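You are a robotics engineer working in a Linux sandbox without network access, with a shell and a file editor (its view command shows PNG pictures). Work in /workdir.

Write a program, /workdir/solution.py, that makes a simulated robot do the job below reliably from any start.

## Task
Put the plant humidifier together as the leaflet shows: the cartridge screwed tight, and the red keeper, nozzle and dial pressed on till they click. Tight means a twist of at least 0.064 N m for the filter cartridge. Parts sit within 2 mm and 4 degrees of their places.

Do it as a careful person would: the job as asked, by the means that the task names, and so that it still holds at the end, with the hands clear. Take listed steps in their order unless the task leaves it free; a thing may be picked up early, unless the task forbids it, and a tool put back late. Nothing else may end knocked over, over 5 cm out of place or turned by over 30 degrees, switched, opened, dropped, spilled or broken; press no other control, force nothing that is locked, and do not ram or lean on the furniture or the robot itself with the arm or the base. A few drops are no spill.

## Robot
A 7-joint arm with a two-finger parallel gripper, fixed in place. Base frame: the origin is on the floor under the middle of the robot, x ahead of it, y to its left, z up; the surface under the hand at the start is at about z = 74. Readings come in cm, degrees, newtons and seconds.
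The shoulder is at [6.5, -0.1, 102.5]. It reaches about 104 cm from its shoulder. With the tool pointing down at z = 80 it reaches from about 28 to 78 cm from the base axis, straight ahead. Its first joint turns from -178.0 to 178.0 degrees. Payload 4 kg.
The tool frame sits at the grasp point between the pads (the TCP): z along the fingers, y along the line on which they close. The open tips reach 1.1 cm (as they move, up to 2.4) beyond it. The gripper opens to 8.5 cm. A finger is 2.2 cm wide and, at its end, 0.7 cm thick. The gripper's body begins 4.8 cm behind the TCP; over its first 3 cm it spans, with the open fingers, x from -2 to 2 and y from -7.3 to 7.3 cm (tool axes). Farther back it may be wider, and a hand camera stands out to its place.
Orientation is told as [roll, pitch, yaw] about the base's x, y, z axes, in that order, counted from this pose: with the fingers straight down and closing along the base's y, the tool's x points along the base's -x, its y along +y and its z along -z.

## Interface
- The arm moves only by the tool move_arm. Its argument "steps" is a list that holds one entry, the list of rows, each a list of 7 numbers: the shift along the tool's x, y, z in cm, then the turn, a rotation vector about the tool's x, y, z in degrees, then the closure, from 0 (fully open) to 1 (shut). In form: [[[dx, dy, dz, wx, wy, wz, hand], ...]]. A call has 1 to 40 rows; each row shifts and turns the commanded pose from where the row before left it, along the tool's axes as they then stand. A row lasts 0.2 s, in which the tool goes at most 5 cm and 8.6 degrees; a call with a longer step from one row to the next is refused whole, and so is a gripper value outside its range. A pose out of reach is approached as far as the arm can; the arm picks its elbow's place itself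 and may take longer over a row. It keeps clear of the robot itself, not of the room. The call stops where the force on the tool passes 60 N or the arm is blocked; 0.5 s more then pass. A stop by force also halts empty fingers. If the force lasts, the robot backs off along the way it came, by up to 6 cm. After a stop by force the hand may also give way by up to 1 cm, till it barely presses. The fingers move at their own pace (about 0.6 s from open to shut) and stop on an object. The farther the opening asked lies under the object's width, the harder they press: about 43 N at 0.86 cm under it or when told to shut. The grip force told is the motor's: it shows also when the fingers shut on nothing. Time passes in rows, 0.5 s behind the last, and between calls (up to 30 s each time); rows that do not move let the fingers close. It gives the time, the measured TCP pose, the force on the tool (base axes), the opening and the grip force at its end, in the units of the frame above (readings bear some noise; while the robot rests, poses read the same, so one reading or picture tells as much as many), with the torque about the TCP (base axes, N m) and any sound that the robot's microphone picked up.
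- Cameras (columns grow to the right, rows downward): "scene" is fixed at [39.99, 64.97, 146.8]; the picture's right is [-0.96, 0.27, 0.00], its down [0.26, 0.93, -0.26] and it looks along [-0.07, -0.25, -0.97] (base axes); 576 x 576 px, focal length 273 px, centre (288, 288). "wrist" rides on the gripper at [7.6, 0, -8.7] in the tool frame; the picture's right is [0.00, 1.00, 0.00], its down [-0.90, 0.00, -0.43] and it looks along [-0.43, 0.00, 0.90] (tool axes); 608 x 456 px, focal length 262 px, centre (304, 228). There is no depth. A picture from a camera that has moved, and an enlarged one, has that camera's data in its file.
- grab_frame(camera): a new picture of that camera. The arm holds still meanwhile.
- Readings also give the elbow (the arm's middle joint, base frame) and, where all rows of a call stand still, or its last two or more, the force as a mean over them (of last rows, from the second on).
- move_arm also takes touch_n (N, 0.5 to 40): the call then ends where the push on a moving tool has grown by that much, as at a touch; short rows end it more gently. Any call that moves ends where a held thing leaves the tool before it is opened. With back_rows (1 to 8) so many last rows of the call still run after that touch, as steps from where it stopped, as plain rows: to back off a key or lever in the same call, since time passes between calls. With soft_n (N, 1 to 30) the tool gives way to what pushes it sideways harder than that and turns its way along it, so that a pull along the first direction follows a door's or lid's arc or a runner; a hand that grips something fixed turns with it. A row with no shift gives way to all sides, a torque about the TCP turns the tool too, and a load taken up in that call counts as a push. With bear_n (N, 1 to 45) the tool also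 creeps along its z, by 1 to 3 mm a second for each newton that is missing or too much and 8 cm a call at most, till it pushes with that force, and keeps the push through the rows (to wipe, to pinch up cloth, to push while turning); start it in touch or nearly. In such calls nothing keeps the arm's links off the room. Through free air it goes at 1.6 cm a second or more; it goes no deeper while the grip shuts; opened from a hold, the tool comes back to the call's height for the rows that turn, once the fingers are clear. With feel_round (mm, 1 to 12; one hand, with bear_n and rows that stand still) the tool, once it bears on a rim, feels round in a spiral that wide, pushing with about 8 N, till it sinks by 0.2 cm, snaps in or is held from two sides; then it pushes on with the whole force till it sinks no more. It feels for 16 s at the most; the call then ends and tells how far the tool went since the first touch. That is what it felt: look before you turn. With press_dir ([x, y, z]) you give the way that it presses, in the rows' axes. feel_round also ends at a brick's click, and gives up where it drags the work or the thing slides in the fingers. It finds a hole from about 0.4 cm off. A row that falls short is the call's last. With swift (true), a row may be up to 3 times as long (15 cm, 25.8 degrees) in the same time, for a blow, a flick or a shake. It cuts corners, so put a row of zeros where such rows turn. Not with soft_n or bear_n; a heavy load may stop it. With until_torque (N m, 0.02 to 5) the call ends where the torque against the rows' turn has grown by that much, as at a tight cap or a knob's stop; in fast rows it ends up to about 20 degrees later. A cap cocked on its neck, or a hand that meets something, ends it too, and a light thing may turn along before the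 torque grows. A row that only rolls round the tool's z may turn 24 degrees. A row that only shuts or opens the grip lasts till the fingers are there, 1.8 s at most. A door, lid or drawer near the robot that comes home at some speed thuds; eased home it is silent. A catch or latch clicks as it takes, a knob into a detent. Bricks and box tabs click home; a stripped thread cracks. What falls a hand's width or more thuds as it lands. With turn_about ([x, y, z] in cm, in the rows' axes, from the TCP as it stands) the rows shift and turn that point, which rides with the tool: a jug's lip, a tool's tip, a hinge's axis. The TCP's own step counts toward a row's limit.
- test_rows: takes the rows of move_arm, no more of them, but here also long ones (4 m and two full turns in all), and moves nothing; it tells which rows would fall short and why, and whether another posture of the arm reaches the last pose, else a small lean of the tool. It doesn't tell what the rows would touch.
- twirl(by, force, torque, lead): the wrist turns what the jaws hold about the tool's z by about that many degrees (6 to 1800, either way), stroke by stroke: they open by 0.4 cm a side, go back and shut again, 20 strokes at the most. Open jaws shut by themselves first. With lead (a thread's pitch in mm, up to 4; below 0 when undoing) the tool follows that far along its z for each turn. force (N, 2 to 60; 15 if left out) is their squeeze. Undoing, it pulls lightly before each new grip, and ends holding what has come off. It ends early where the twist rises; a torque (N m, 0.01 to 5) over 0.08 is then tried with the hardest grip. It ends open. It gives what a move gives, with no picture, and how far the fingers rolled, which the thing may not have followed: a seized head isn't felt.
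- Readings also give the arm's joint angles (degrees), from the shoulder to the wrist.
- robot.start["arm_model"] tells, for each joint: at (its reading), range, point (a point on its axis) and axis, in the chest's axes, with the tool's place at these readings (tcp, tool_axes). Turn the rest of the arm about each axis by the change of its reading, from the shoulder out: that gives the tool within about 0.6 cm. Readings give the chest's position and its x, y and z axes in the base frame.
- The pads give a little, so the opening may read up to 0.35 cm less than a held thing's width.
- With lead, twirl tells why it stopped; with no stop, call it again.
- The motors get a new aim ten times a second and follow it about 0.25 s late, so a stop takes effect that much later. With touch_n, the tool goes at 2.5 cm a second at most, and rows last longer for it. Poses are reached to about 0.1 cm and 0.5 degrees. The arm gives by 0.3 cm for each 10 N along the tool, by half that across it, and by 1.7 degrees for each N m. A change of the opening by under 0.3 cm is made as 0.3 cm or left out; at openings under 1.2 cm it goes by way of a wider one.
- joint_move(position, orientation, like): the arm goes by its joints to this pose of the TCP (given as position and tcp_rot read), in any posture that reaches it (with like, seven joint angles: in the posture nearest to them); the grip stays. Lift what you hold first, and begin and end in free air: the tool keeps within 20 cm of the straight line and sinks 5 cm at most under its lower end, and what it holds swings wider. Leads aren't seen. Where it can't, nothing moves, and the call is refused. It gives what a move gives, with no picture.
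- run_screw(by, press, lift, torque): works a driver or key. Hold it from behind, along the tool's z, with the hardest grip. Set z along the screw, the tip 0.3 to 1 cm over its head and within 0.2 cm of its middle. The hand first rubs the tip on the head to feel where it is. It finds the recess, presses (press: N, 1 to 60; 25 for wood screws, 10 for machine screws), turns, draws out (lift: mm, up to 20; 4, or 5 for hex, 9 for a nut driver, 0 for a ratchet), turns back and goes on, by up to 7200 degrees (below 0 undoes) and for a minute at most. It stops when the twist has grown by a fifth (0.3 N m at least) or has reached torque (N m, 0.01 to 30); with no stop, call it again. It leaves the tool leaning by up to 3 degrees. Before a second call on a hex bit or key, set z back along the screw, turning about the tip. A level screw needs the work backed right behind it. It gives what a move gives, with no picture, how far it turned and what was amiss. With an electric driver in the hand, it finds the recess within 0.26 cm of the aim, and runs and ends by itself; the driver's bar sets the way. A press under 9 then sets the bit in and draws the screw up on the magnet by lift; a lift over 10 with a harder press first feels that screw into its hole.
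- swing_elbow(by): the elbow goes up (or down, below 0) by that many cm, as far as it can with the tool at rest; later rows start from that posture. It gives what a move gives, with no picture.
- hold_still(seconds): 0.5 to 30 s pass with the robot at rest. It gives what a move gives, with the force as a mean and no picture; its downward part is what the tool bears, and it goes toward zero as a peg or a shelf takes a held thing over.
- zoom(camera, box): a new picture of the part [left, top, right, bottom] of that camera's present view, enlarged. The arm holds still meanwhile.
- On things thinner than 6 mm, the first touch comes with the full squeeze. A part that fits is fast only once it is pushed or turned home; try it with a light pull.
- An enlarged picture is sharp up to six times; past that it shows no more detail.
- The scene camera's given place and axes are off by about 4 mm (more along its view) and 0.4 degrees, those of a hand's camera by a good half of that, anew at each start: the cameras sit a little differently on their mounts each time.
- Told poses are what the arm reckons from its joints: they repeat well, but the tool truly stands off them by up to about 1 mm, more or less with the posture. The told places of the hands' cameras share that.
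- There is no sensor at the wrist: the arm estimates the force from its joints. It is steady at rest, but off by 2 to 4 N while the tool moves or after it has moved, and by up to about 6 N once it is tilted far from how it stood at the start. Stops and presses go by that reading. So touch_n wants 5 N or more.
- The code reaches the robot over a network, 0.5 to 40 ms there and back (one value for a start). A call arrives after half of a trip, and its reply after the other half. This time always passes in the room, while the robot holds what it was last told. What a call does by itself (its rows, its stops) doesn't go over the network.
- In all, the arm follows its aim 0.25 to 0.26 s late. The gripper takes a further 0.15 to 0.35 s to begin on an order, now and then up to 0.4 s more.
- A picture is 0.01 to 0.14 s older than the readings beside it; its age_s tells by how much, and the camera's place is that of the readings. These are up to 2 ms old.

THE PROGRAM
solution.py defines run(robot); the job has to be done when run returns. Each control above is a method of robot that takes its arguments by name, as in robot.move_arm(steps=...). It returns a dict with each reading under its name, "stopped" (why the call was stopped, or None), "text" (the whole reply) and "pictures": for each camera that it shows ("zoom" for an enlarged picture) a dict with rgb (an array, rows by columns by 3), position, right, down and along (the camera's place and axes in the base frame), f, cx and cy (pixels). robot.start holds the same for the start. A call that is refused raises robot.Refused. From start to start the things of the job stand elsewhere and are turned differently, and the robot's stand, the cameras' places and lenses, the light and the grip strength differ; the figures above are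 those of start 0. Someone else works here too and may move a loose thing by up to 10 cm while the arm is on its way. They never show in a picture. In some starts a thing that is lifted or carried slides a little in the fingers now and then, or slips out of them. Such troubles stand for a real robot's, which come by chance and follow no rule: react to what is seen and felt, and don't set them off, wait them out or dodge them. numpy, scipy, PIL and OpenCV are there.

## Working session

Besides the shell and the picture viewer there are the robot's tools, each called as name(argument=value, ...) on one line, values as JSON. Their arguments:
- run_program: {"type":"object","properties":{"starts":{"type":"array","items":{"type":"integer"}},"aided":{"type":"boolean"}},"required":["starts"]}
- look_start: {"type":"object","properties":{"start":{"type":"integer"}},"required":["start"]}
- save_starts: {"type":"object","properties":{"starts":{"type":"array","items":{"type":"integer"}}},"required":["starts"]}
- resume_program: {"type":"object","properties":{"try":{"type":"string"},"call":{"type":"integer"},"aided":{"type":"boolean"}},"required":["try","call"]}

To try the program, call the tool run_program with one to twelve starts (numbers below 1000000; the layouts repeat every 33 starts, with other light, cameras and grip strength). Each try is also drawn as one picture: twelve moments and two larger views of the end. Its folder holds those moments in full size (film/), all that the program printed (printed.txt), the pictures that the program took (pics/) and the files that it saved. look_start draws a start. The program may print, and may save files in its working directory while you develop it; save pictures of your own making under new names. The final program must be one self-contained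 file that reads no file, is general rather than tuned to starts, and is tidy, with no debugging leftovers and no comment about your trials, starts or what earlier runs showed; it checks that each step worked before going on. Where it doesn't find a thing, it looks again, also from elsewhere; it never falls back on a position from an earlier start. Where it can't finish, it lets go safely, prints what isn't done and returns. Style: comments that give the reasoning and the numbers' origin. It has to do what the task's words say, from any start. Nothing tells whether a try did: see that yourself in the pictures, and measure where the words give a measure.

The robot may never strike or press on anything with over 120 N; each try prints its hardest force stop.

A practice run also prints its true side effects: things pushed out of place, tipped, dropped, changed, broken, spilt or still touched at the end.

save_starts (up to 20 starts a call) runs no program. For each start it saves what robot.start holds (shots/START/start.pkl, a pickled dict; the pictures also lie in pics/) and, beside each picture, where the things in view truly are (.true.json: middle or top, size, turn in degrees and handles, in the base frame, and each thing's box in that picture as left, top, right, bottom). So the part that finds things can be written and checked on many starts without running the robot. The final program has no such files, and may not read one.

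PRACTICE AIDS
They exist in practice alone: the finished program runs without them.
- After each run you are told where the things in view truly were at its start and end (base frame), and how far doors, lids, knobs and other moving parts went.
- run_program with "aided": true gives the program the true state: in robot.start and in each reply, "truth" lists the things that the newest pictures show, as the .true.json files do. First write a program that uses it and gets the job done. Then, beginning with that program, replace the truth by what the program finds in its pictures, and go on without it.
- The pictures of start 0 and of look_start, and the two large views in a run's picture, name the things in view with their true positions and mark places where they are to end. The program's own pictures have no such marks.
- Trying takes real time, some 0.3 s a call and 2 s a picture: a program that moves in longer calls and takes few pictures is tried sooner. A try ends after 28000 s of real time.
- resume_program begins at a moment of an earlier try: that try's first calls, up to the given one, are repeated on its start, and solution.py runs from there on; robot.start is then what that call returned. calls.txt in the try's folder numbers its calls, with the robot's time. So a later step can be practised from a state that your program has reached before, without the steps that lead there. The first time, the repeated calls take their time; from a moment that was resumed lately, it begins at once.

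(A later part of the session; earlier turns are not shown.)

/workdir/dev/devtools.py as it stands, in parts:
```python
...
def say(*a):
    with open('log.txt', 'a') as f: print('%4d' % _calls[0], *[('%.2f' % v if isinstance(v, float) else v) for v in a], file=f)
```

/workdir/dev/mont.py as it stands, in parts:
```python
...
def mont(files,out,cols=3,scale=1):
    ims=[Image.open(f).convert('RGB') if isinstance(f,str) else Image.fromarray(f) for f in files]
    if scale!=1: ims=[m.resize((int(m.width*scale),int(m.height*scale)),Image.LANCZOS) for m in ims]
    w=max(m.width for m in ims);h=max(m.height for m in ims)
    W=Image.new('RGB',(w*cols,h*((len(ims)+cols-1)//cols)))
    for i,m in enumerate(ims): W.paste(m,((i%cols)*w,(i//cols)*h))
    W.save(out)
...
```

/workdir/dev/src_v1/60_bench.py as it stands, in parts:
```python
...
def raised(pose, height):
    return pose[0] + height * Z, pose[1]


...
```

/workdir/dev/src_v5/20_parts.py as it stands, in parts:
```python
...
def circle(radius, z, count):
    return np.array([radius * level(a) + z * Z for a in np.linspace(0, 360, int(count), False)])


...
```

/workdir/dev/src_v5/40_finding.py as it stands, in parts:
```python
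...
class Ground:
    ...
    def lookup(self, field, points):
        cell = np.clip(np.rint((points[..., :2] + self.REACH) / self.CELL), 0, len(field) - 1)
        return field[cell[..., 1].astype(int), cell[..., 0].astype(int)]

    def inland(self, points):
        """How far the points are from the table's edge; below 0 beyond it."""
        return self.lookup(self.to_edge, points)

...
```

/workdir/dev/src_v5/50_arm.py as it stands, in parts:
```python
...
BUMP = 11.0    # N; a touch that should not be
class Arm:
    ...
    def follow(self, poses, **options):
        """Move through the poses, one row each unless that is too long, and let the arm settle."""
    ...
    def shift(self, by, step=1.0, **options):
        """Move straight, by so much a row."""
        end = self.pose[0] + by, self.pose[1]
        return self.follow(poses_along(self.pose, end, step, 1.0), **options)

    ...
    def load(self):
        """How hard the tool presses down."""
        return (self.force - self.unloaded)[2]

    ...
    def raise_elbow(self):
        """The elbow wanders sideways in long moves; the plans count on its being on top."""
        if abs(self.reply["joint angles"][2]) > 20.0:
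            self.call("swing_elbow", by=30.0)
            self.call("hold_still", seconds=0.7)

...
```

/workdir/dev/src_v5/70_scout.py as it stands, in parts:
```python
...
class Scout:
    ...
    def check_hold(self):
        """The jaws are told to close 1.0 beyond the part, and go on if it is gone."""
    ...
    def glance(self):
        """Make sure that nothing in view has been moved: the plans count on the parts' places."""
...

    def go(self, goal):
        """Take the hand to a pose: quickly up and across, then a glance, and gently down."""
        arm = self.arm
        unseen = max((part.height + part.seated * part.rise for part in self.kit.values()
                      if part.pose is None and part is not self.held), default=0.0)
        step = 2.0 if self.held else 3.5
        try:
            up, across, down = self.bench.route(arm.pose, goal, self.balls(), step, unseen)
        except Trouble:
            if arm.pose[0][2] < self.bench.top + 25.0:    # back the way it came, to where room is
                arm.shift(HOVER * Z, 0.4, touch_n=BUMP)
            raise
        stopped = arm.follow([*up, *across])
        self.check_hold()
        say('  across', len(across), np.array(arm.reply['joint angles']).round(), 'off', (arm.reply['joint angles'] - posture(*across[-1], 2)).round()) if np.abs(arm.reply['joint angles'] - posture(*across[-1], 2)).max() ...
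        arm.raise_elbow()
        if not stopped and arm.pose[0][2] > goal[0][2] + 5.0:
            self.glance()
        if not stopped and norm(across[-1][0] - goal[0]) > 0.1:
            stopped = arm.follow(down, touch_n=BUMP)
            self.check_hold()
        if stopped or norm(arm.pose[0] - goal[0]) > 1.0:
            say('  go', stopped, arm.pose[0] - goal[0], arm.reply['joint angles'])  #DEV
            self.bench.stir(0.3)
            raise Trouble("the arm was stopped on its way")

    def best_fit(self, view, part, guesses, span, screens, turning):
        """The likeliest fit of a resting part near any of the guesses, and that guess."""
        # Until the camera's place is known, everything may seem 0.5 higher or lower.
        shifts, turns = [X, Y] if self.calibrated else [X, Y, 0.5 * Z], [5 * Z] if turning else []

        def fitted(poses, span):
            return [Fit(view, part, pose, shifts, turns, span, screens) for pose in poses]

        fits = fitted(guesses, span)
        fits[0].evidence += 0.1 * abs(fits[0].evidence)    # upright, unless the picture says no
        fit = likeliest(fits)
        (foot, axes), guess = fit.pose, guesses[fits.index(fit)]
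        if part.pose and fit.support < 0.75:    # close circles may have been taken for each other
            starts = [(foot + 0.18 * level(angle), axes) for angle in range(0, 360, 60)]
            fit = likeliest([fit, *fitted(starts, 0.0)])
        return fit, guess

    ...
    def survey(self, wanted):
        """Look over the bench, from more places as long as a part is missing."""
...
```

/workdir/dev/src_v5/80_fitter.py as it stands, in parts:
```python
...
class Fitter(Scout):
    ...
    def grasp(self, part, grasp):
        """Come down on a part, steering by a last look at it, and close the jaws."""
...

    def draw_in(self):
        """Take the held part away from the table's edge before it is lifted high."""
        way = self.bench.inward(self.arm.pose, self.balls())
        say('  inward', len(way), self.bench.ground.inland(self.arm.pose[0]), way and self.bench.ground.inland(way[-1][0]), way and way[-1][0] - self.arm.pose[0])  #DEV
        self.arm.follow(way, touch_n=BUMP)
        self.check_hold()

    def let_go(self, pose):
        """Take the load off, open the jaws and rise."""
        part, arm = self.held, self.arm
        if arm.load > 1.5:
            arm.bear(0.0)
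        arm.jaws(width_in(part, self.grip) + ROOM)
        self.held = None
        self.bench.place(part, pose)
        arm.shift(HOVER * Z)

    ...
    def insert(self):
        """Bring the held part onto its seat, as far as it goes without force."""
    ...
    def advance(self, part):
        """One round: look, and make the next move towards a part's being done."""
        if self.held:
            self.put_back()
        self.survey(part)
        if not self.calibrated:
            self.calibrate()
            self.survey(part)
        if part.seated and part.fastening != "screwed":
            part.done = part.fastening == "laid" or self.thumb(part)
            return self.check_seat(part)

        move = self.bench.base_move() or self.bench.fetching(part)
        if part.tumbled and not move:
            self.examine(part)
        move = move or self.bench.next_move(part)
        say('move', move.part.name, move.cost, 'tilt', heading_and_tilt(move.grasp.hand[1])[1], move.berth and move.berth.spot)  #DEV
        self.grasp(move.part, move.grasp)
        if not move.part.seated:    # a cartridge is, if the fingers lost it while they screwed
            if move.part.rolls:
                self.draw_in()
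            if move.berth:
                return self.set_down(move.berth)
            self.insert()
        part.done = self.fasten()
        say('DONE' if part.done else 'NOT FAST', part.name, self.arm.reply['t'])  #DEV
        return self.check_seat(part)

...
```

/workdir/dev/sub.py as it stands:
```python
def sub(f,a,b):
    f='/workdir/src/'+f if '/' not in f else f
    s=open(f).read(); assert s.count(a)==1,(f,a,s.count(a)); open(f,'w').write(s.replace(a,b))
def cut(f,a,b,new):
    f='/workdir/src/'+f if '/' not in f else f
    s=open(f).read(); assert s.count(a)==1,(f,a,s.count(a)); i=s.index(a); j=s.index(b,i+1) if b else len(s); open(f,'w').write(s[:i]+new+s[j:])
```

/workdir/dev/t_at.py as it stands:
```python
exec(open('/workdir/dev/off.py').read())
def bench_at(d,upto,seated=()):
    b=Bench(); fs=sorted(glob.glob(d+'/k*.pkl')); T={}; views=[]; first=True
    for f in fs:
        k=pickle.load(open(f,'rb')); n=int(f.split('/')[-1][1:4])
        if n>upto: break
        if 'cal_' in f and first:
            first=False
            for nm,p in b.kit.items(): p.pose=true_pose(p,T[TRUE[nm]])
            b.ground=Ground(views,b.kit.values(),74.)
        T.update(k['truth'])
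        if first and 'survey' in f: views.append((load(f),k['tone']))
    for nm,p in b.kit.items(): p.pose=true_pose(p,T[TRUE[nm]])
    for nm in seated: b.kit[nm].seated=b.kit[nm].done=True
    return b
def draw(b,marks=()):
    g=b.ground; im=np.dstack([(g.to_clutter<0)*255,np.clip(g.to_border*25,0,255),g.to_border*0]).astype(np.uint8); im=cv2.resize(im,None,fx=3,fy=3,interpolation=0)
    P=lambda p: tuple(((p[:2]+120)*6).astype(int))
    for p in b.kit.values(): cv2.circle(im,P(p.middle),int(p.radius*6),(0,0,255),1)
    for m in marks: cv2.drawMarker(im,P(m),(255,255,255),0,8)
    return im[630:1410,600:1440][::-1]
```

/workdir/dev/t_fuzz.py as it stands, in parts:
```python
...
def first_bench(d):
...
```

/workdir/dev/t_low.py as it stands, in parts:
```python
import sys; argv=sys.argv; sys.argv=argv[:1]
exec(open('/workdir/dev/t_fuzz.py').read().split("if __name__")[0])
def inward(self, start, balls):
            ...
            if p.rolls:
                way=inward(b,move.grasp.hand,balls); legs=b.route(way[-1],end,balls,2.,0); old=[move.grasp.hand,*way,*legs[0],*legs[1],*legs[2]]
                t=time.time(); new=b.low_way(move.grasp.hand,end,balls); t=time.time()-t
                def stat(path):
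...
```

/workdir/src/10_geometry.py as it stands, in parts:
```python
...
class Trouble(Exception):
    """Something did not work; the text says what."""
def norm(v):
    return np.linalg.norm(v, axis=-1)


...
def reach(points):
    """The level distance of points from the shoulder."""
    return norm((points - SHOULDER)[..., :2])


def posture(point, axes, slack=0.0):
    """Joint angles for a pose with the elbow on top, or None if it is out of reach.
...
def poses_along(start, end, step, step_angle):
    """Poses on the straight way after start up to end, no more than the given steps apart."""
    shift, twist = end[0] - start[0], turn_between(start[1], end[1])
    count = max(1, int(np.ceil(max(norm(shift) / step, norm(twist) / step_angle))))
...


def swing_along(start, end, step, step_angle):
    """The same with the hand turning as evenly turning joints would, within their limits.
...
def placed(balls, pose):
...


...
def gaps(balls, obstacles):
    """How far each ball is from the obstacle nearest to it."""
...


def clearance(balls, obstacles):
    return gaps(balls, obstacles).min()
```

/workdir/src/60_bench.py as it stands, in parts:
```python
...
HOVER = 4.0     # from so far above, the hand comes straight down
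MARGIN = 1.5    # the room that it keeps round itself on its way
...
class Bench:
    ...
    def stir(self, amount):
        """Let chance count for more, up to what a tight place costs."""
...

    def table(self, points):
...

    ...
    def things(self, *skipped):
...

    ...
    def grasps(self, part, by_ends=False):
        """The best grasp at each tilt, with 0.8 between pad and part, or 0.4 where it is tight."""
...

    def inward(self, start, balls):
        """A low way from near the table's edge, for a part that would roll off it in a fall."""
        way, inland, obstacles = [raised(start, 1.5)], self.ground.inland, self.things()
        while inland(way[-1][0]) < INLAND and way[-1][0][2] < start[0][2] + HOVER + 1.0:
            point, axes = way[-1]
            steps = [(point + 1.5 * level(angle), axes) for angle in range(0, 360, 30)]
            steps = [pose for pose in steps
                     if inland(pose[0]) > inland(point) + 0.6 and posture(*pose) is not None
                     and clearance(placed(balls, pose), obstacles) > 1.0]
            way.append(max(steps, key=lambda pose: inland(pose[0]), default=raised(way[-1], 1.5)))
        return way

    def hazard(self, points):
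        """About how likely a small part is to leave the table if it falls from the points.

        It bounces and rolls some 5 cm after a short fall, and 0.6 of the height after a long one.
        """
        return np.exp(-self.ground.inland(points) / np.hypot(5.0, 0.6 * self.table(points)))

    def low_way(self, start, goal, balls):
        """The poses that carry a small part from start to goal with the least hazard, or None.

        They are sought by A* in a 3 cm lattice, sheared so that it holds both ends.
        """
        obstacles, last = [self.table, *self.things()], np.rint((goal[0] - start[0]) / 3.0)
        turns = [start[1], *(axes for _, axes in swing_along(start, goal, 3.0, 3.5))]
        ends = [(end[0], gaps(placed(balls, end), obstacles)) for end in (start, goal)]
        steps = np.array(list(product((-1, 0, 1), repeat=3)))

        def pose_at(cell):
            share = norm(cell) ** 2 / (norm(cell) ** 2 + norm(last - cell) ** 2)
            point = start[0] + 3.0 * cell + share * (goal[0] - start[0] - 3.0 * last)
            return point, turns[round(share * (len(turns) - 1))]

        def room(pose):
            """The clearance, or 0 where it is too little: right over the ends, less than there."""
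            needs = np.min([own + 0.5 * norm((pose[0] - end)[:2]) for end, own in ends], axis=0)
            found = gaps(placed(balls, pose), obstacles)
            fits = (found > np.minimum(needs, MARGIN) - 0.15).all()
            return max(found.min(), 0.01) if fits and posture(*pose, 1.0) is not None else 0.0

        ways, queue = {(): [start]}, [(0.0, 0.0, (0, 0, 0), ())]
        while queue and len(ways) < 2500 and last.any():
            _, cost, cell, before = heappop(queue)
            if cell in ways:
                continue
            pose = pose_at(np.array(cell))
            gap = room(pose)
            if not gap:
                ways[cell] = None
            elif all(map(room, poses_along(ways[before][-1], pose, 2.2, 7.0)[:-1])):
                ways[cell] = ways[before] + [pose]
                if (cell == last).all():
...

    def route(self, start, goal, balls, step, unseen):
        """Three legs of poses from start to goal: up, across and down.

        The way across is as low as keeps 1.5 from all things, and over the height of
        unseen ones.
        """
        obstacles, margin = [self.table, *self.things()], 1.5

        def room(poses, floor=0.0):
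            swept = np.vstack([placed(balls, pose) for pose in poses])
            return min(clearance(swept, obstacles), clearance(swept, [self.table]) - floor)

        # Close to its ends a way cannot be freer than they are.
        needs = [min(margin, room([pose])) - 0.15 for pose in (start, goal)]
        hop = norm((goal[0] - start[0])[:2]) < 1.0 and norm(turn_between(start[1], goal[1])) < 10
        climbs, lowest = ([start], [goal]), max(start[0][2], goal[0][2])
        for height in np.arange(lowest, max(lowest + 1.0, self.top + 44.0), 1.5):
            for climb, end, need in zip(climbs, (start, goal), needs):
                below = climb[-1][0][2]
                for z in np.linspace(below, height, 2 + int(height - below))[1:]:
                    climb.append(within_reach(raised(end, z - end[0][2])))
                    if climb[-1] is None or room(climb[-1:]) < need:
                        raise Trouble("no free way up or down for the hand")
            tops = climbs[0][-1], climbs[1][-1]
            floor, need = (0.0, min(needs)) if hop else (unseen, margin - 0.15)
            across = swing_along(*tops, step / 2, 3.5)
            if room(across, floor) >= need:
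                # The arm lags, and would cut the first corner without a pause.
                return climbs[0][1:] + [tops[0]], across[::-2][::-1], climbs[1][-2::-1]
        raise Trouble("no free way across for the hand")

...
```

View /workdir/v/a.png

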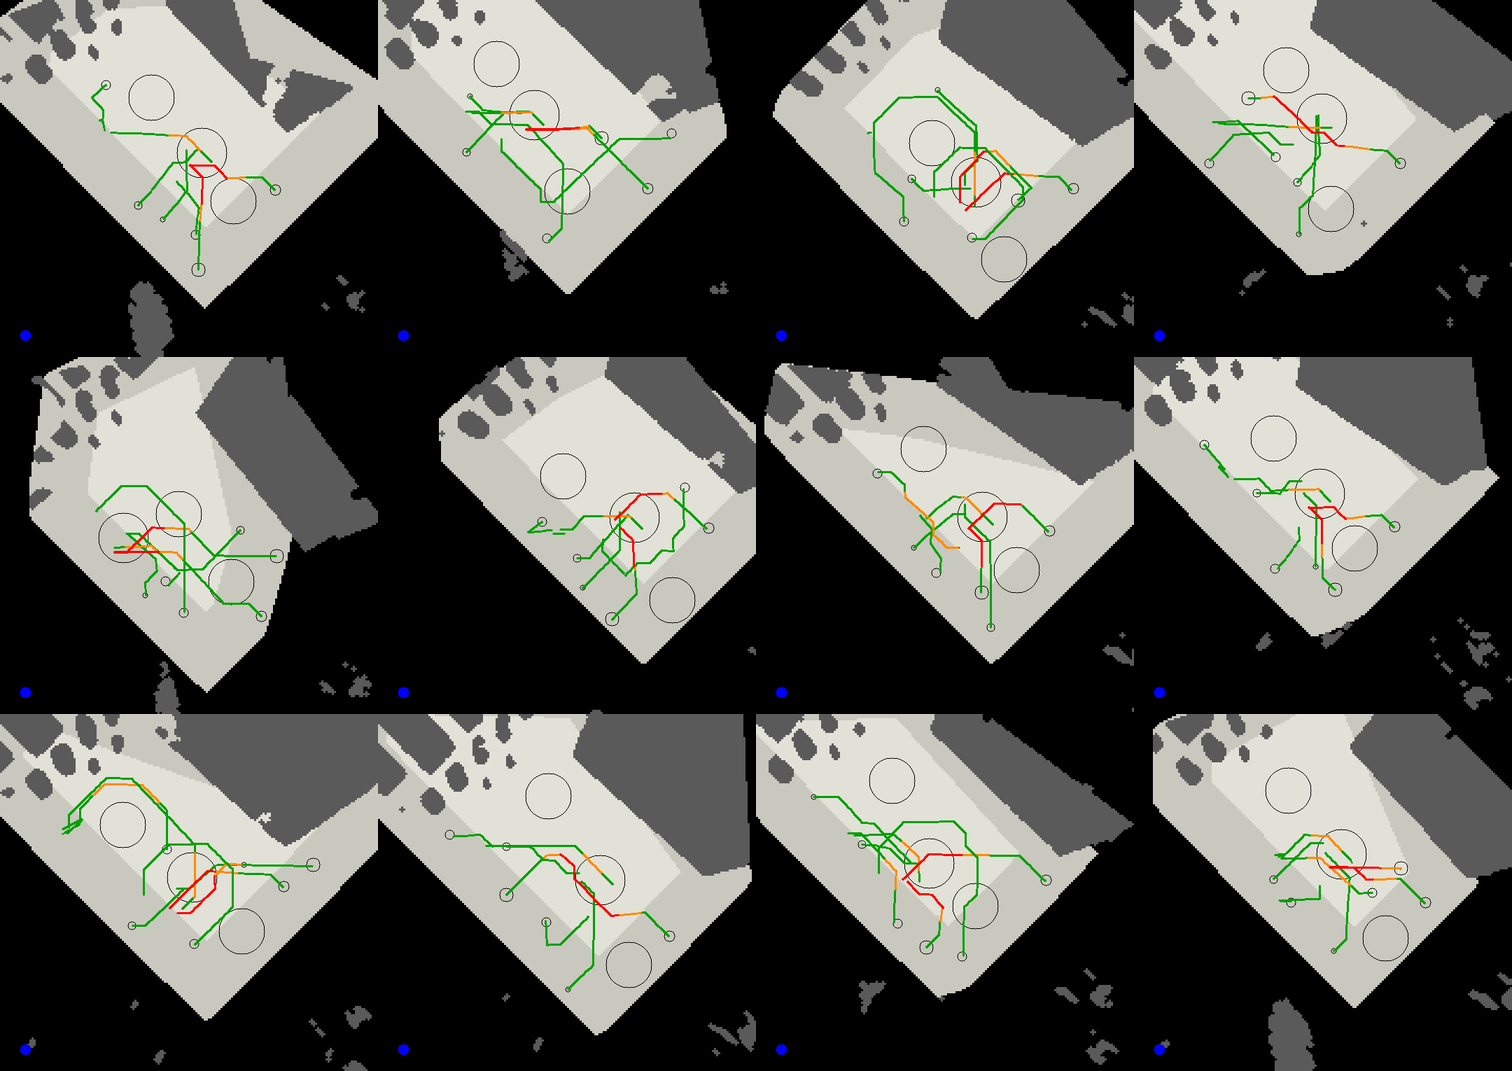

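```bash
cd /workdir && cat > /tmp/ed2.py <<'EOF'
import sys; sys.path.insert(0,'/workdir/dev')
from sub import sub, cut
B='60_bench.py'; S='70_scout.py'; F='80_fitter.py'
cut(B,'    def inward(self, start, balls):','    def route(self, start, goal, balls, step, unseen):','''    def hazard(self, points):
        """About how likely a small part is to leave the table if it falls from the points.

        It bounces and rolls some 5 cm after a short fall, and 0.6 of the height after a long one.
        """
        return np.exp(-self.ground.inland(points) / np.hypot(5.0, 0.6 * self.table(points)))

    def low_route(self, start, goal, balls):
        """The way with the least hazard from start to goal and its last step apart, or None.

        It is sought by A* in a 3 cm lattice that is sheared so as to hold both ends.
        """
        obstacles, last = [self.table, *self.things()], np.rint((goal[0] - start[0]) / 3.0)
        turns = [start[1], *(axes for _, axes in swing_along(start, goal, 3.0, 3.5))]
        ends = [(end[0], gaps(placed(balls, end), obstacles)) for end in (start, goal)]
        steps = np.array(list(product((-1, 0, 1), repeat=3)))

        def pose_at(cell):
            share = norm(cell) ** 2 / (norm(cell) ** 2 + norm(last - cell) ** 2)
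            point = start[0] + 3.0 * cell + share * (goal[0] - start[0] - 3.0 * last)
            return point, turns[round(share * (len(turns) - 1))]

        def room(pose):
            """The clearance, or 0 if it is too little; close to the ends it may be as there."""
            needs = np.min([own + 0.5 * norm((pose[0] - end)[:2]) for end, own in ends], axis=0)
            found = gaps(placed(balls, pose), obstacles)
            fits = (found > np.minimum(needs, MARGIN) - 0.15).all()
            return max(found.min(), 0.01) if fits and posture(*pose, 1.0) is not None else 0.0

        ways, queue = {(): [start]}, [(0.0, 0.0, (0, 0, 0), ())]
        while queue and len(ways) < 4000 and last.any():
            _, cost, cell, before = heappop(queue)
            if cell in ways:
                continue
            pose = pose_at(np.array(cell))
            gap, leg = room(pose), poses_along(ways[before][-1], pose, 1.75, 6.0)
            if not gap:
                ways[cell] = None
            elif all(map(room, leg[:-1])):
                self.count = len(ways)  #DEV
                if (cell == last).all():
                    return ways[before][1:], leg
                ways[cell] = ways[before] + leg
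                # Each step costs a little in any case, and more if it is close to a thing.
                rates = 0.05 + 0.15 * np.exp(-gap / 2.0) + self.hazard(pose[0] + 1.5 * steps)
                for onward, total in zip(cell + steps, cost + rates * norm(steps)):
                    heappush(queue, (total + 0.1 * norm(last - onward), total, tuple(onward), cell))
        return None

''')
sub(B,'''        """Three legs of poses from start to goal: up, across and down.

        The way across is as low as keeps 1.5 from all things, and over the height of
        unseen ones.
        """
        obstacles, margin = [self.table, *self.things()], 1.5
''','''        """Two legs of poses from start to goal: up and across, and down.

        The way across is as low as keeps the margin from all things, and over the height
        of unseen ones.
        """
        obstacles = [self.table, *self.things()]
''')
sub(B,'needs = [min(margin, room([pose])) - 0.15','needs = [min(MARGIN, room([pose])) - 0.15')
sub(B,'(unseen, margin - 0.15)','(unseen, MARGIN - 0.15)')
sub(B,'return climbs[0][1:] + [tops[0]], across[::-2][::-1], climbs[1][-2::-1]','return [*climbs[0][1:], tops[0], *across[::-2][::-1]], climbs[1][-2::-1]')
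cut(S,'    def go(self, goal):','    def best_fit(','''    def way_to(self, goal):
        """A way to a pose in two legs; a part that may roll is carried low where that can be."""
        start, balls = self.arm.pose, self.balls()
        unseen = max((part.height + part.seated * part.rise for part in self.kit.values()
                      if part.pose is None and part is not self.held), default=0.0)
        low = self.held and self.held.rolls and not unseen
        return (low and self.bench.low_route(start, goal, balls)
                or self.bench.route(start, goal, balls, 2.0 if self.held else 3.5, unseen))

    def go(self, goal):
        """Take the hand to a pose: quickly most of the way, then a glance, and gently the rest."""
        arm = self.arm
        try:
            way, rest = self.way_to(goal)
        except Trouble:
            if arm.pose[0][2] < self.bench.top + 25.0:    # back the way it came, to where room is
                arm.shift(HOVER * Z, 0.4, touch_n=BUMP)
            raise
        stopped = arm.follow(way)
        self.check_hold()
        say('  way', len(way), len(rest), 'top %.0f' % (max(p[0][2] for p in way) - self.bench.top), 'miss', arm.pose[0] - way[-1][0]) if self.held and self.held.rolls else 0  #DEV
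        say('  across', len(way), np.array(arm.reply['joint angles']).round(), 'off', (arm.reply['joint angles'] - posture(*way[-1], 2)).round()) if np.abs(arm.reply['joint angles'] - posture(*way[-1], 2)).max() > 12 else 0  #DEV
        arm.raise_elbow()
        if not stopped and arm.pose[0][2] > goal[0][2] + 5.0:
            self.glance()
        if not stopped and norm(way[-1][0] - goal[0]) > 0.1:
            stopped = arm.follow(rest, touch_n=BUMP)
            self.check_hold()
        if stopped or norm(arm.pose[0] - goal[0]) > 1.0:
            say('  go', stopped, arm.pose[0] - goal[0], arm.reply['joint angles'])  #DEV
            self.bench.stir(0.3)
            raise Trouble("the arm was stopped on its way")

''')
cut(F,'    def draw_in(self):','    def let_go(','')
sub(F,'''            if move.part.rolls:
                self.draw_in()
''','')
EOF
python3 /tmp/ed2.py && dev/build.sh; grep -n "INLAND\|inward\|\.route(" src/*.py dev/t_fuzz*.py | cut -c1-170
```

```text
NO ATTR view __dict__ 2241
src/60_bench.py:13:INLAND = 14.0   # a small part that falls a hand's length may bounce and roll so far
src/60_bench.py:243:                 + 0.25 * np.minimum(self.ground.inland(points), INLAND))
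src/70_scout.py:78:                or self.bench.route(start, goal, balls, 2.0 if self.held else 3.5, unseen))
dev/t_fuzz.py:27:            b.route(hand,raised(move.grasp.hand,HOVER),hand_balls(move.grasp.opening),3.5,0)
dev/t_fuzz.py:30:                goal,drop=berthed(p,grip,move.berth); b.route(move.grasp.hand,raised(goal,2),balls,2.,0)
dev/t_fuzz.py:33:                h=b.seating(p,grip)[1]; goal=holding(grip,p.mouth+1.2*Z,h); b.route(move.grasp.hand,goal,balls,2.,0)
dev/t_fuzz.py:35:            b.route(raised(goal,HOVER),hand,hand_balls(p.waist+ROOM),3.5,0)
dev/t_fuzz2.py:7:        b.route(hand,raised(move.grasp.hand,HOVER),hand_balls(move.grasp.opening),3.5,0)
dev/t_fuzz2.py:11:        goal,drop=berthed(p,grip,move.berth); b.route(move.grasp.hand,raised(goal,2),balls,2.,0)
```

```bash
cd /workdir && cat > /tmp/ed3.py <<'EOF'
import sys; sys.path.insert(0,'/workdir/dev')
from sub import sub, cut
B='60_bench.py'
sub(B,'''        It is sought by A* in a 3 cm lattice that is sheared so as to hold both ends.
        """
        obstacles, last = [self.table, *self.things()], np.rint((goal[0] - start[0]) / 3.0)
''','''        After a lift off the table it is sought by A*, in a 3 cm lattice that is sheared so
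        as to hold both ends.
        """
        start = raised(start, max(0.0, MARGIN - clearance(placed(balls, start), [self.table])))
        obstacles, last = [self.table, *self.things()], np.rint((goal[0] - start[0]) / 3.0)
        if not last.any() or any(posture(*end, 1.0) is None for end in (start, goal)):
            return None
''')
sub(B,"while queue and len(ways) < 4000 and last.any():","while queue and len(ways) < 4000:")
sub(B,"                self.count = len(ways)  #DEV\n","")
sub('/workdir/dev/t_low.py',"old=[move.grasp.hand,*way,*legs[0],*legs[1],*legs[2]]","old=[move.grasp.hand,*way,*legs[0],*legs[1]]")
sub('/workdir/dev/t_low.py',"new=b.low_way(move.grasp.hand,end,balls); t=time.time()-t","new=b.low_route(move.grasp.hand,end,balls); t=time.time()-t; new=new and new[0]+new[1]; b.count=len(new or [])")
EOF
python3 /tmp/ed3.py && dev/build.sh; (python3 dev/t_low.py runs/037_start* > /tmp/a.txt &  python3 dev/t_low.py runs/038_start* > /tmp/b.txt; wait); tail -6 /tmp/a.txt; tail -6 /tmp/b.txt; grep -o "... h[0-9>]* z[0-9.>]* NONE[0-9]* [0-9]*s" /tmp/a.txt /tmp/b.txt
```

```text
NO ATTR view __dict__ 2244
037_start108 flo h7>7 z2.3>1.8 n12 0s | kee h7>7 z4.0>2.5 n23 0s | car h8>8 z9.5>5.9 n39 1s | car h7>9 z4.0>3.1 n19 0s | pip h17>19 z22.4>15.5 n33 2s | noz h20>20 z10.3>7.8 n21 1s | dia h17>7 z15.9>6.5 n49 1s
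037_start109 flo h7>7 z2.6>1.9 n21 0s | kee h7>7 z4.4>3.5 n22 0s | car h8>8 z3.8>2.3 n28 0s | car h3>3 z0.5>0.5 NONE0 0s | car h7>8 z2.7>2.0 n18 0s | pip h17>19 z18.2>12.9 n24 1s | noz h20>20 z7.5>5.3 n22 1s | dia h14>7 z7.9>6.6 n31 0s
037_start110 flo h7>7 z5.4>4.1 n21 0s | kee h7>7 z4.2>2.5 n18 0s | car h4>4 z1.9>1.6 n21 0s | car h7>8 z5.4>4.2 n16 0s | pip h17>19 z22.4>15.3 n34 2s | noz h20>20 z15.2>8.0 n32 3s | dia h20>7 z24.6>8.6 n48 1s
037_start111 flo h7>7 z1.8>1.2 n18 0s | kee h7>7 z2.3>1.8 n14 0s | car h7>5 z10.6>7.5 n42 1s | car h12>9 z7.6>3.6 n23 0s | pip h17>19 z17.7>12.2 n22 1s | noz h20>20 z13.0>8.6 n28 1s | dia h16>10 z11.4>8.3 n33 1s
float ring 12 L 28>24 hazard 2.9>2.1 t 0.2 none 0.00
keeper 12 L 30>25 hazard 4.2>2.5 t 0.2 none 0.00
cartridge 30 L 26>22 hazard 3.6>2.3 t 0.4 none 0.20
pipe 12 L 46>39 hazard 17.7>12.2 t 1.3 none 0.00
nozzle 12 L 41>33 hazard 10.0>6.9 t 0.8 none 0.00
dial 12 L 49>34 hazard 10.5>4.0 t 0.5 none 0.00
/tmp/a.txt:car h3>3 z0.5>0.5 NONE0 0s
/tmp/b.txt:car h6>6 z4.6>4.6 NONE0 0s
/tmp/b.txt:car h3>3 z0.5>0.5 NONE0 0s
/tmp/b.txt:car h10>10 z3.5>3.5 NONE0 6s
/tmp/b.txt:car h2>2 z0.8>0.8 NONE0 0s
/tmp/b.txt:car h2>2 z0.4>0.4 NONE0 0s
/tmp/b.txt:car h2>2 z0.4>0.4 NONE0 0sTraceback (most recent call last):
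  File "/workdir/dev/t_low.py", line 20, in <module>
    move=b.base_move() or b.fetching(part) or b.next_move(part)
                                              ~~~~~~~~~~~^^^^^^
  File "src", line 1352, in next_move
Trouble: the hand cannot get at the nozzle
```

```bash
cd /workdir && grep -n "TROUBLE\|TRUTH moved\|^ *[0-9]* move \|station" runs/037_start112/log.txt | cut -c1-170 | head -30; cat > /tmp/q.py <<'EOF'
import sys; argv=sys.argv; sys.argv=argv[:1]
exec(open('/workdir/dev/t_fuzz.py').read().split("if __name__")[0])
b=first_bench('runs/037_start112')
for n,p in b.kit.items(): print(n,p.middle,'reach %.0f'%reach(p.middle),'clutter %.1f'%b.ground.lookup(b.ground.to_clutter,p.middle), len(b.grasps(p)))
EOF
python3 /tmp/q.py
```

```text
1:   6   station 69.34 42.00 -0.14 missing ['base', 'float ring', 'keeper', 'cartridge', 'tank', 'pipe', 'lid', 'nozzle', 'dial']
18:  26   station 32.48 41.96 0.37 missing ['pipe', 'lid', 'nozzle']
21:  31   station 30.46 62.01 0.09 missing ['pipe']
31:  58   station 33.05 62.07 45.15 missing []
40:  66 move float ring 0.51 tilt -5.00 None
52: 106   station 29.84 52.31 0.26 missing []
59: 112 move keeper 0.37 tilt 0.00 None
74: 158   station 39.70 42.12 0.20 missing []
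82: 170 move cartridge 1.45 tilt -35.00 [35.72 39.58 74.01]
90: 207   station 40.57 42.16 0.33 missing []
97: 213 move cartridge 0.36 tilt 0.00 None
120: 263   station 42.47 51.93 0.53 missing []
127: 269 move tank 0.00 tilt 0.00 None
139: 313   station 29.34 61.95 -44.89 missing []
145: 322   station 15.78 62.11 44.87 missing []
147: 323 move pipe 0.57 tilt 30.00 None
162: 372   station 29.46 52.02 0.04 missing []
167: 376 move lid 0.24 tilt 5.00 None
172: 395 TROUBLE the lid slipped out of the fingers 
173: 398   TRUTH moved tank lid [67.8, 26.3, 75.4] [68.1, 24.6, 75.4] last seen at call 385
174: 398   station 30.27 52.13 0.08 missing ['lid']
180: 408 move lid 0.33 tilt 5.00 None
191: 459   station 11.88 52.06 0.27 missing []
195: 462 move nozzle 1.78 tilt -40.00 None
213: 525   station 41.74 51.98 0.41 missing []
216: 527 move dial 0.89 tilt 15.00 None
234: 580   station 52.06 52.14 -0.01 missing []
base [57.71 38.41 76.64] reach 64 clutter 20.1 6
float ring [45.8 22.  74.7] reach 45 clutter 11.9 20
keeper [58.1 16.9 74.7] reach 55 clutter 4.5 21
cartridge [32.8 34.1 75.3] reach 43 clutter 18.7 9
tank [37.  52.2 79. ] reach 61 clutter 10.9 19
pipe [79.6 33.8 81.5] reach 81 clutter 10.5 12
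lid [67.8 26.3 75.4] reach 67 clutter 8.1 20
nozzle [64.3 15.  75.3] reach 60 clutter 3.2 0
dial [44.4 41.4 74.9] reach 56 clutter 23.5 20
```

```bash
cd /workdir && cat >> /tmp/q.py <<'EOF'
g=b.ground
im=np.zeros((*g.to_edge.shape,3),np.uint8); im[g.to_edge>0]=(200,200,190); im[g.to_clutter<0]=(90,90,90)
K=3; im=cv2.resize(im,None,fx=K,fy=K,interpolation=cv2.INTER_NEAREST); px=lambda p:tuple(int(v) for v in (p[:2]+120)/.5*K)
for p in b.kit.values(): cv2.circle(im,px(p.middle),int(p.radius*2*K),(0,0,0),1)
ims=[im[px(np.array([0,-15]))[1]:px(np.array([0,85]))[1],px(np.array([10,0]))[0]:px(np.array([110,0]))[0]][::-1]]
for f in sorted(glob.glob('runs/037_start112/k*survey.pkl'))[:4]: ims.append(load(f).rgb)
mont(ims,'/workdir/v/a.png',3,1.)
EOF
python3 /tmp/q.py >/dev/null
```

```text
(no output)
```

View /workdir/v/a.png

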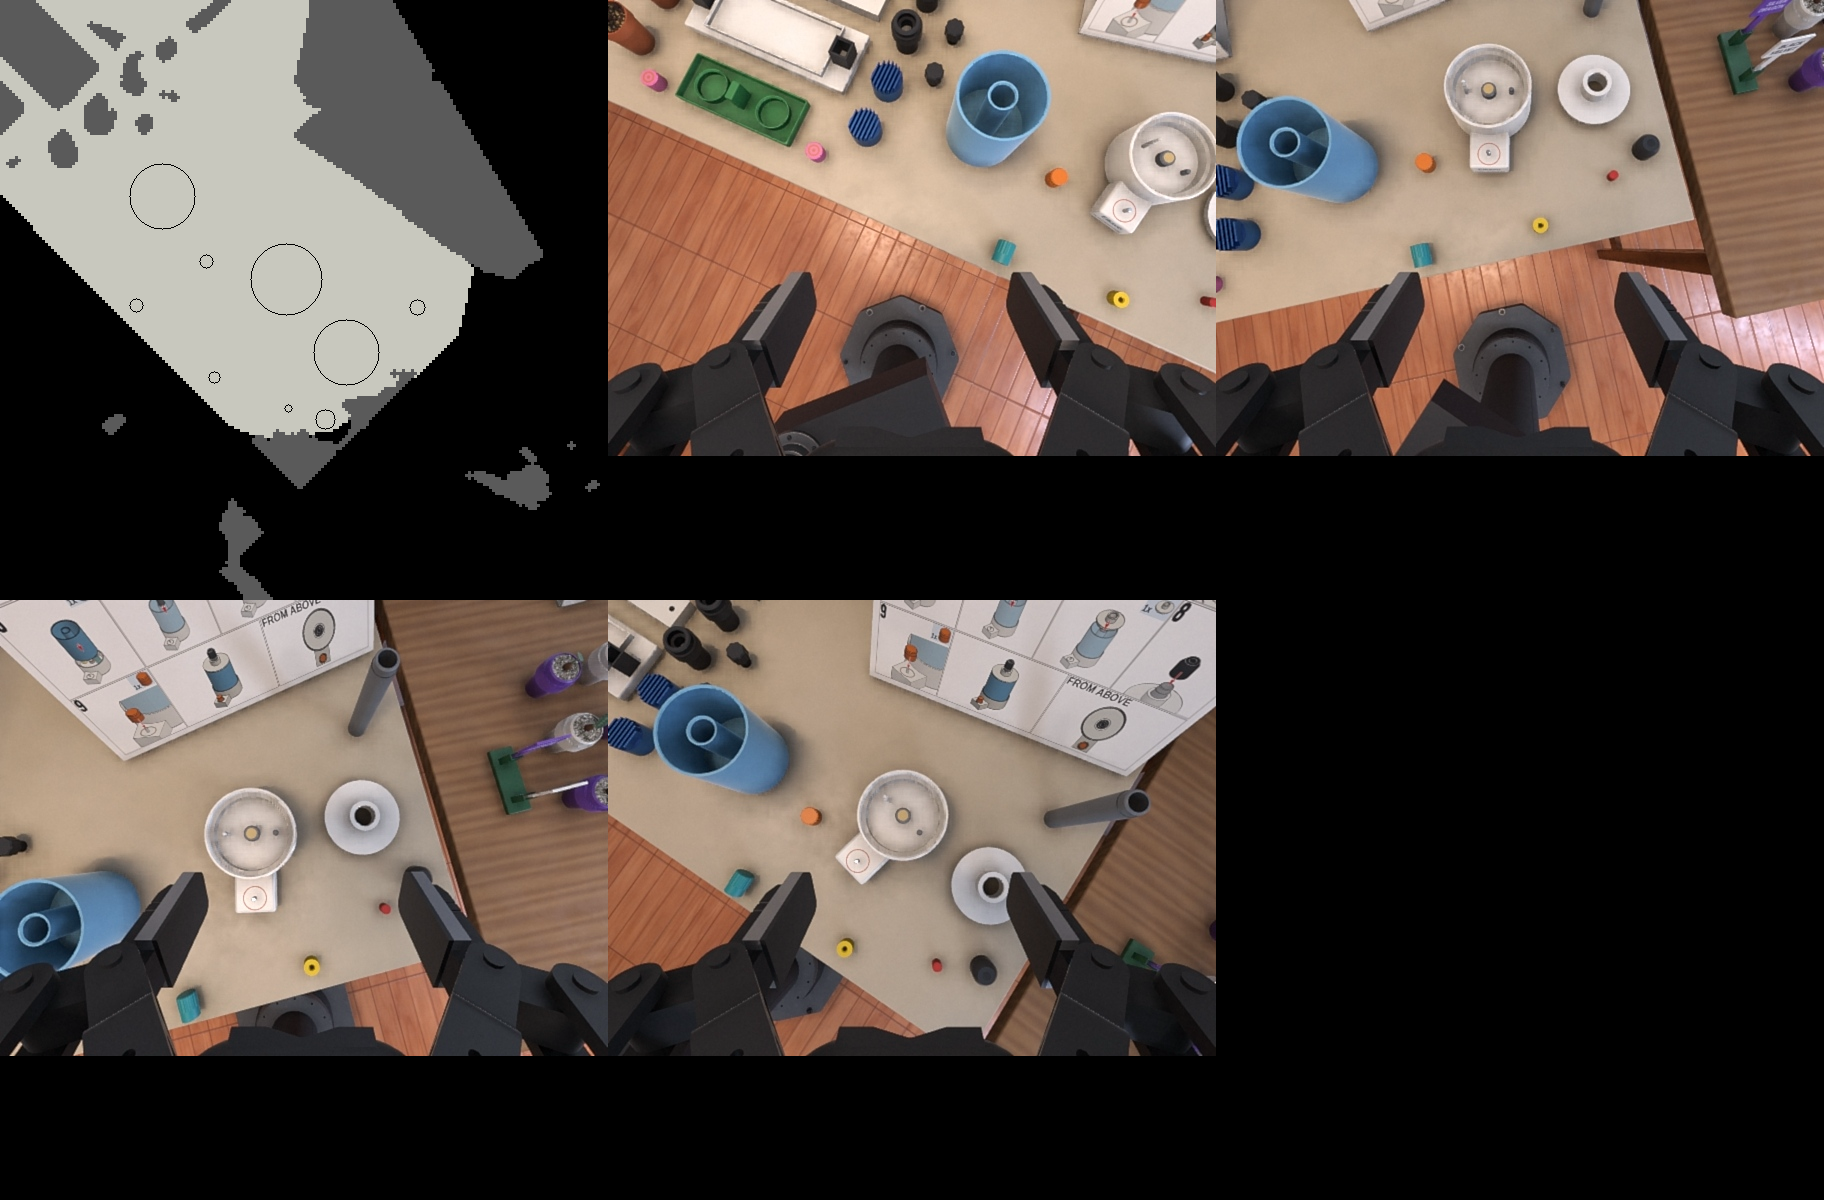

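```bash
cd /workdir && sed -n 1,135p src/40_finding.py; sed -n 1,75p src/30_vision.py
```

```text
# --------------------------------------------------------------------------
# Finding things by their colours
# --------------------------------------------------------------------------

# The middle and spread of each colour's tones, less the table's, as the parts show them.
COLOURS = {"white": ((-0.06, 0.12, 0.15), (0.08, 0.075, 0.6)),
           "grey": ((-0.08, 0.16, -0.55), (0.12, 0.11, 0.4)),
           "black": ((-0.06, 0.14, -1.3), (0.22, 0.22, 0.75)),
           "yellow": ((0.07, -0.95, -0.3), (0.2, 0.55, 1.1)),
           "red": ((0.85, 0.03, -0.55), (0.5, 0.25, 1.1)),
           "teal": ((-0.95, 0.16, -0.5), (0.47, 0.2, 1.0)),
           "blue": ((-0.48, 0.35, -0.5), (0.27, 0.19, 1.1)),
           "orange": ((0.47, -0.55, -0.3), (0.24, 0.32, 1.0)),
           "table": ((0.0, 0.0, -0.1), (0.06, 0.075, 0.7))}


def alike(tones, tone):
    """Which tones are as near to one as those of an evenly lit surface are."""
    return norm((tones - tone) / [0.05, 0.05, 0.5]) < 1


def table_tone(view, parts, top):
    """Of a wide view's four commonest tones, the one amid which most of the parts show."""
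    rest, common = view.tones[view.past_hand][::16], []
    while len(rest) and len(common) < 4:
        patches = alike(rest, rest[::50, None])
        common.append(np.median(rest[patches[np.argmax(patches.sum(axis=1))]], axis=0))
        rest = rest[norm((rest - common[-1]) / COLOURS["table"][1]) > 1]
    return max(common, key=lambda tone: sum(bool(sightings(view, part, tone, top, "table"))
                                            for part in parts))


def retoned(view, tone):
    """The table's tone as this view shows it, if the table fills 4 % of it."""
    tones = view.tones[view.past_hand]
    for _ in range(3):
        near = alike(tones, tone)
        if near.mean() > 0.04:
            tone = np.median(tones[near], axis=0)
    return tone


def coloured(view, colour, tone):
    """An image that is 1 where the view shows the colour."""
    middle, spread = COLOURS[colour]
    return ((norm((view.tones - tone - middle) / spread) < 1) & view.past_hand).astype(np.float32)


def showing(view, part, pose, tone, obstacles):
    """The shares of a part's body at which the view shows its colour, and bare table."""
    points = pose[0] + part.core @ pose[1].T
    seen, pixels = view.shows(points, obstacles), view.project(points[None])
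    return [float(np.mean(seen * sample(coloured(view, colour, tone), pixels)))
            for colour in (part.colour, "table")]


def fringe(view, part, pose):
    """The points of a part's halo that lie farthest from it in a view: at a slant it hides some."""
    rim = cv2.convexHull(view.project(placed(part.balls, pose)[:, :3]).astype(np.float32))
    beyond = [-cv2.pointPolygonTest(rim, tuple(pixel), True)
              for pixel in view.project(pose[0] + part.halo @ pose[1].T)]
    return part.halo[beyond >= np.percentile(beyond, 60)]


def alone(view, part, pose, tone):
    """The share of a part's surroundings at which the view shows bare table."""
    points = pose[0] + fringe(view, part, pose) @ pose[1].T
    return float(np.mean(sample(coloured(view, "table", tone), view.project(points[None]))))


def attitudes(part, step):
    """The ways a part may rest: its axes, and its middle's height over the surface."""
    ways = [(np.eye(3), part.height / 2)]
    if part.tumbled and part.rolls:
        ways.append((turn(180 * X), part.height / 2))
        ways += [(axes_along(level(a)), part.radius) for a in range(0, 360, step)]
    return ways


def sightings(view, part, tone, surface, amid):
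    """Likely poses of a part on a surface, best first.

    They have its colour inside and not round them, and there some of the colour amid.
    """
    mask, backdrop = coloured(view, part.colour, tone), coloured(view, amid, tone)

    def likeness(feet, axes, halo):
        inside, around, behind = (
            sample(image, view.project(feet[:, None] + points @ axes.T)).mean(axis=1)
            for image, points in ((mask, part.core), (mask, halo), (backdrop, halo)))
        return np.where((inside > 0.55) & (behind > 0.15), inside - around, 0.0)

    stride = max(1, int(min(part.radius, 2.0) * view.f / (view.eye[2] - surface) / 4))
    seeds = ndimage.maximum_filter(mask[::stride, ::stride], 5)    # its middle may be a hole
    pixels = np.argwhere(seeds)[:32000, ::-1] * stride + 0.5       # as many as remap takes
    rough = []
    for axes, height in attitudes(part, 15 if part.long else 45) if len(pixels) else []:
        middles = view.on_level(pixels, surface + height)
        score = likeness(part.centred(middles, axes)[0], axes, part.halo)
        rough += [(score[i], middles[i], axes) for i in np.flatnonzero(score > 0.25)]
    places = []
    for _, middle, axes in sorted(rough, key=lambda entry: -entry[0]):
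        if all(norm(middle - other) > max(part.radius, part.height / 2) for other, _ in places):
            places.append((middle, axes))

    # With the fringe in place of the whole halo, the part is placed more sharply.
    steps = np.linspace(-1, 1, 21) * (0.5 + 0.15 * max(part.height, 2 * part.radius))
    shifts = np.array([[x, y, 0.0] for x in steps for y in steps])
    found = []
    for place in places[:12]:
        pose = part.centred(*place)
        score = likeness(pose[0] + shifts, pose[1], fringe(view, part, pose))
        found.append((score.max(), pose[0] + shifts[score >= score.max() - 0.02].mean(axis=0),
                      pose[1]))
    return [entry[1:] for entry in sorted(found, key=lambda entry: -entry[0]) if entry[0] > 0.55]


def box_heading(view, foot, height):
    """The base's axes from its control box's sides and printed ring; None if they do not show.

    The bowl is round, so a fit of the whole base would hardly feel a wrong heading. It hides
    what is behind it, with its tank if that is on, up to the given height.
    """
    bowl = view.project(foot + np.vstack([circle(5.8, z, 24) for z in (BOX_TOP, height)]))
    free = view.past_hand.astype(np.float32)
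    cv2.fillConvexPoly(free, cv2.convexHull(bowl.astype(np.int32)), 0)
    ring = circle(1.57, BOX_TOP, 40)
    sides = [np.linspace([6.2, y, 2.4], [10.5, y, 2.4], 14) for y in (-2.6, 2.6)]
    options = np.array([turn(Z * a) for a in np.arange(0.0, 360.0, 0.75)])
    points, tangents = (np.vstack(pieces) @ options.transpose(0, 2, 1) for pieces in
                        ([SPINDLE + ring, *sides], [unit(np.cross(Z, ring)), *[X] * 28]))
    seen = sample(free, view.project(foot + points))
    score = np.sum(seen * view.on_edges(foot + points, tangents, 3), axis=1)


# --------------------------------------------------------------------------
# Pictures, and fitting a part's edges to them
# --------------------------------------------------------------------------

def sample(image, pixels):
    """The image's values at pixel coordinates (a grid of them); 0 outside the image."""
    pixels = np.clip(pixels - 0.5, -9, 9999).astype(np.float32)
    return cv2.remap(image, pixels[..., 0], pixels[..., 1], cv2.INTER_LINEAR)


def hidden(points, eye, obstacles, depth=0.05):
    """Which points lie behind an obstacle, found by stepping along their rays."""
    steps = np.concatenate([np.arange(0.1, 2.0, 0.1), np.arange(2.0, 18.0, 0.3)])
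    steps = steps[steps < norm(points - eye).min()]
    probes = points[:, None] + unit(eye - points)[:, None] * steps[:, None]
    blocked = np.zeros(len(points), bool)
    for distance in obstacles:
        blocked |= (distance(probes) < -depth).any(axis=1)
    return blocked


class View:
    """A camera's pose and lens, with its picture and the hand's balls as they stood then."""

    def __init__(self, picture, camera, hand=None):
        self.rgb, self.f = picture.get("rgb"), picture["f"]
        self.centre = np.array([picture["cx"], picture["cy"]])
        self.size = 2 * self.centre if self.rgb is None else np.array(self.rgb.shape[1::-1])
        self.camera, self.eye, self.hand = camera, camera[0], hand
        self.smooth, self.edginess = lru_cache()(self.smooth), lru_cache()(self.edginess)

    def project(self, points):
        local = (points - self.eye) @ self.camera[1]
        return self.centre + self.f * local[..., :2] / np.maximum(local[..., 2:], 1e-3)

    def rays(self, pixels):
        flat = (np.asarray(pixels, float) - self.centre) / self.f
        return np.concatenate([flat, np.ones_like(flat[..., :1])], -1) @ self.camera[1].T

    def on_level(self, pixels, z):
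        """Where the rays through the pixels meet the height z."""
        rays = self.rays(pixels)
        return self.eye + rays * (z - self.eye[2]) / np.minimum(rays[..., 2:], -1e-3)

    def scale(self, point):
        """Pixels per cm at that point."""
        return self.f / np.maximum((point - self.eye) @ self.camera[1][:, 2], 1.0)

    def framed(self, points, margin=4):
        pixels = self.project(points)
        return np.all((pixels > margin) & (pixels < self.size - margin), axis=-1)

    def behind_hand(self, points):
        rays, centres, radii = unit(points - self.eye), self.hand[:, :3] - self.eye, self.hand[:, 3]
        along = rays @ centres.T
        hit = (norm(centres) ** 2 - along ** 2 < radii ** 2) & (along > 0)
        hit &= (along < norm(points - self.eye)[:, None]) & (norm(centres) > radii + 0.5)
        return hit.any(axis=1)

    def shows(self, points, obstacles):
        """Which of the points are in plain sight, and near enough to be made out."""
        seen = self.framed(points) & ~self.behind_hand(points) & (norm(points - self.eye) < 70.0)
        if seen.any():
            seen[seen] = ~hidden(points[seen], self.eye, obstacles)
        return seen

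    def smooth(self, blur):
        return cv2.GaussianBlur(self.rgb.astype(np.float32), (0, 0), blur)

    def edginess(self, pitch):
        """The products xx, xy and yy of the relative change over so many pixels."""
        image = self.smooth(0.7 * pitch)
        gain = (pitch / 8 / (image.mean(axis=2) + 25))[..., None]
```

```bash
cd /workdir && cat > dev/t_maps.py <<'EOF'
import sys; argv=sys.argv; sys.argv=argv[:1]
exec(open('/workdir/dev/t_fuzz.py').read().split("if __name__")[0])
ims=[]
for d in argv[1:]:
    try: b=first_bench(d)
    except Exception as e: print(d,repr(e)); continue
    g=b.ground
    im=np.zeros((*g.to_edge.shape,3),np.uint8); im[g.to_edge>0]=(200,200,190); im[g.to_clutter<0]=(200,70,70)
    K=1; px=lambda p:tuple(int(v) for v in (p[:2]+120)/.5*K)
    for p in b.kit.values(): cv2.circle(im,px(p.middle),int(p.radius*2*K),(0,0,0),1)
    im=np.ascontiguousarray(im[px(np.array([0,-5]))[1]:px(np.array([0,90]))[1],px(np.array([0,0]))[0]:px(np.array([100,0]))[0]][::-1])
    cv2.putText(im,d[5:].replace('start',''),(2,185),0,.4,(255,255,0)); ims.append(im)
mont(ims,'/workdir/v/a.png',9,1.)
EOF
time python3 dev/t_maps.py runs/03[45789]_start*
```

```text
runs/034_start24 KeyError('humidifier base')
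runs/034_start25 KeyError('humidifier base')
runs/034_start26 KeyError('humidifier base')
runs/034_start27 KeyError('humidifier base')
runs/034_start28 KeyError('humidifier base')
runs/034_start29 KeyError('humidifier base')
runs/034_start30 KeyError('humidifier base')
runs/034_start31 KeyError('humidifier base')
runs/034_start32 KeyError('humidifier base')
real	0m18.963s
user	0m29.379s
sys	0m0.567s
```

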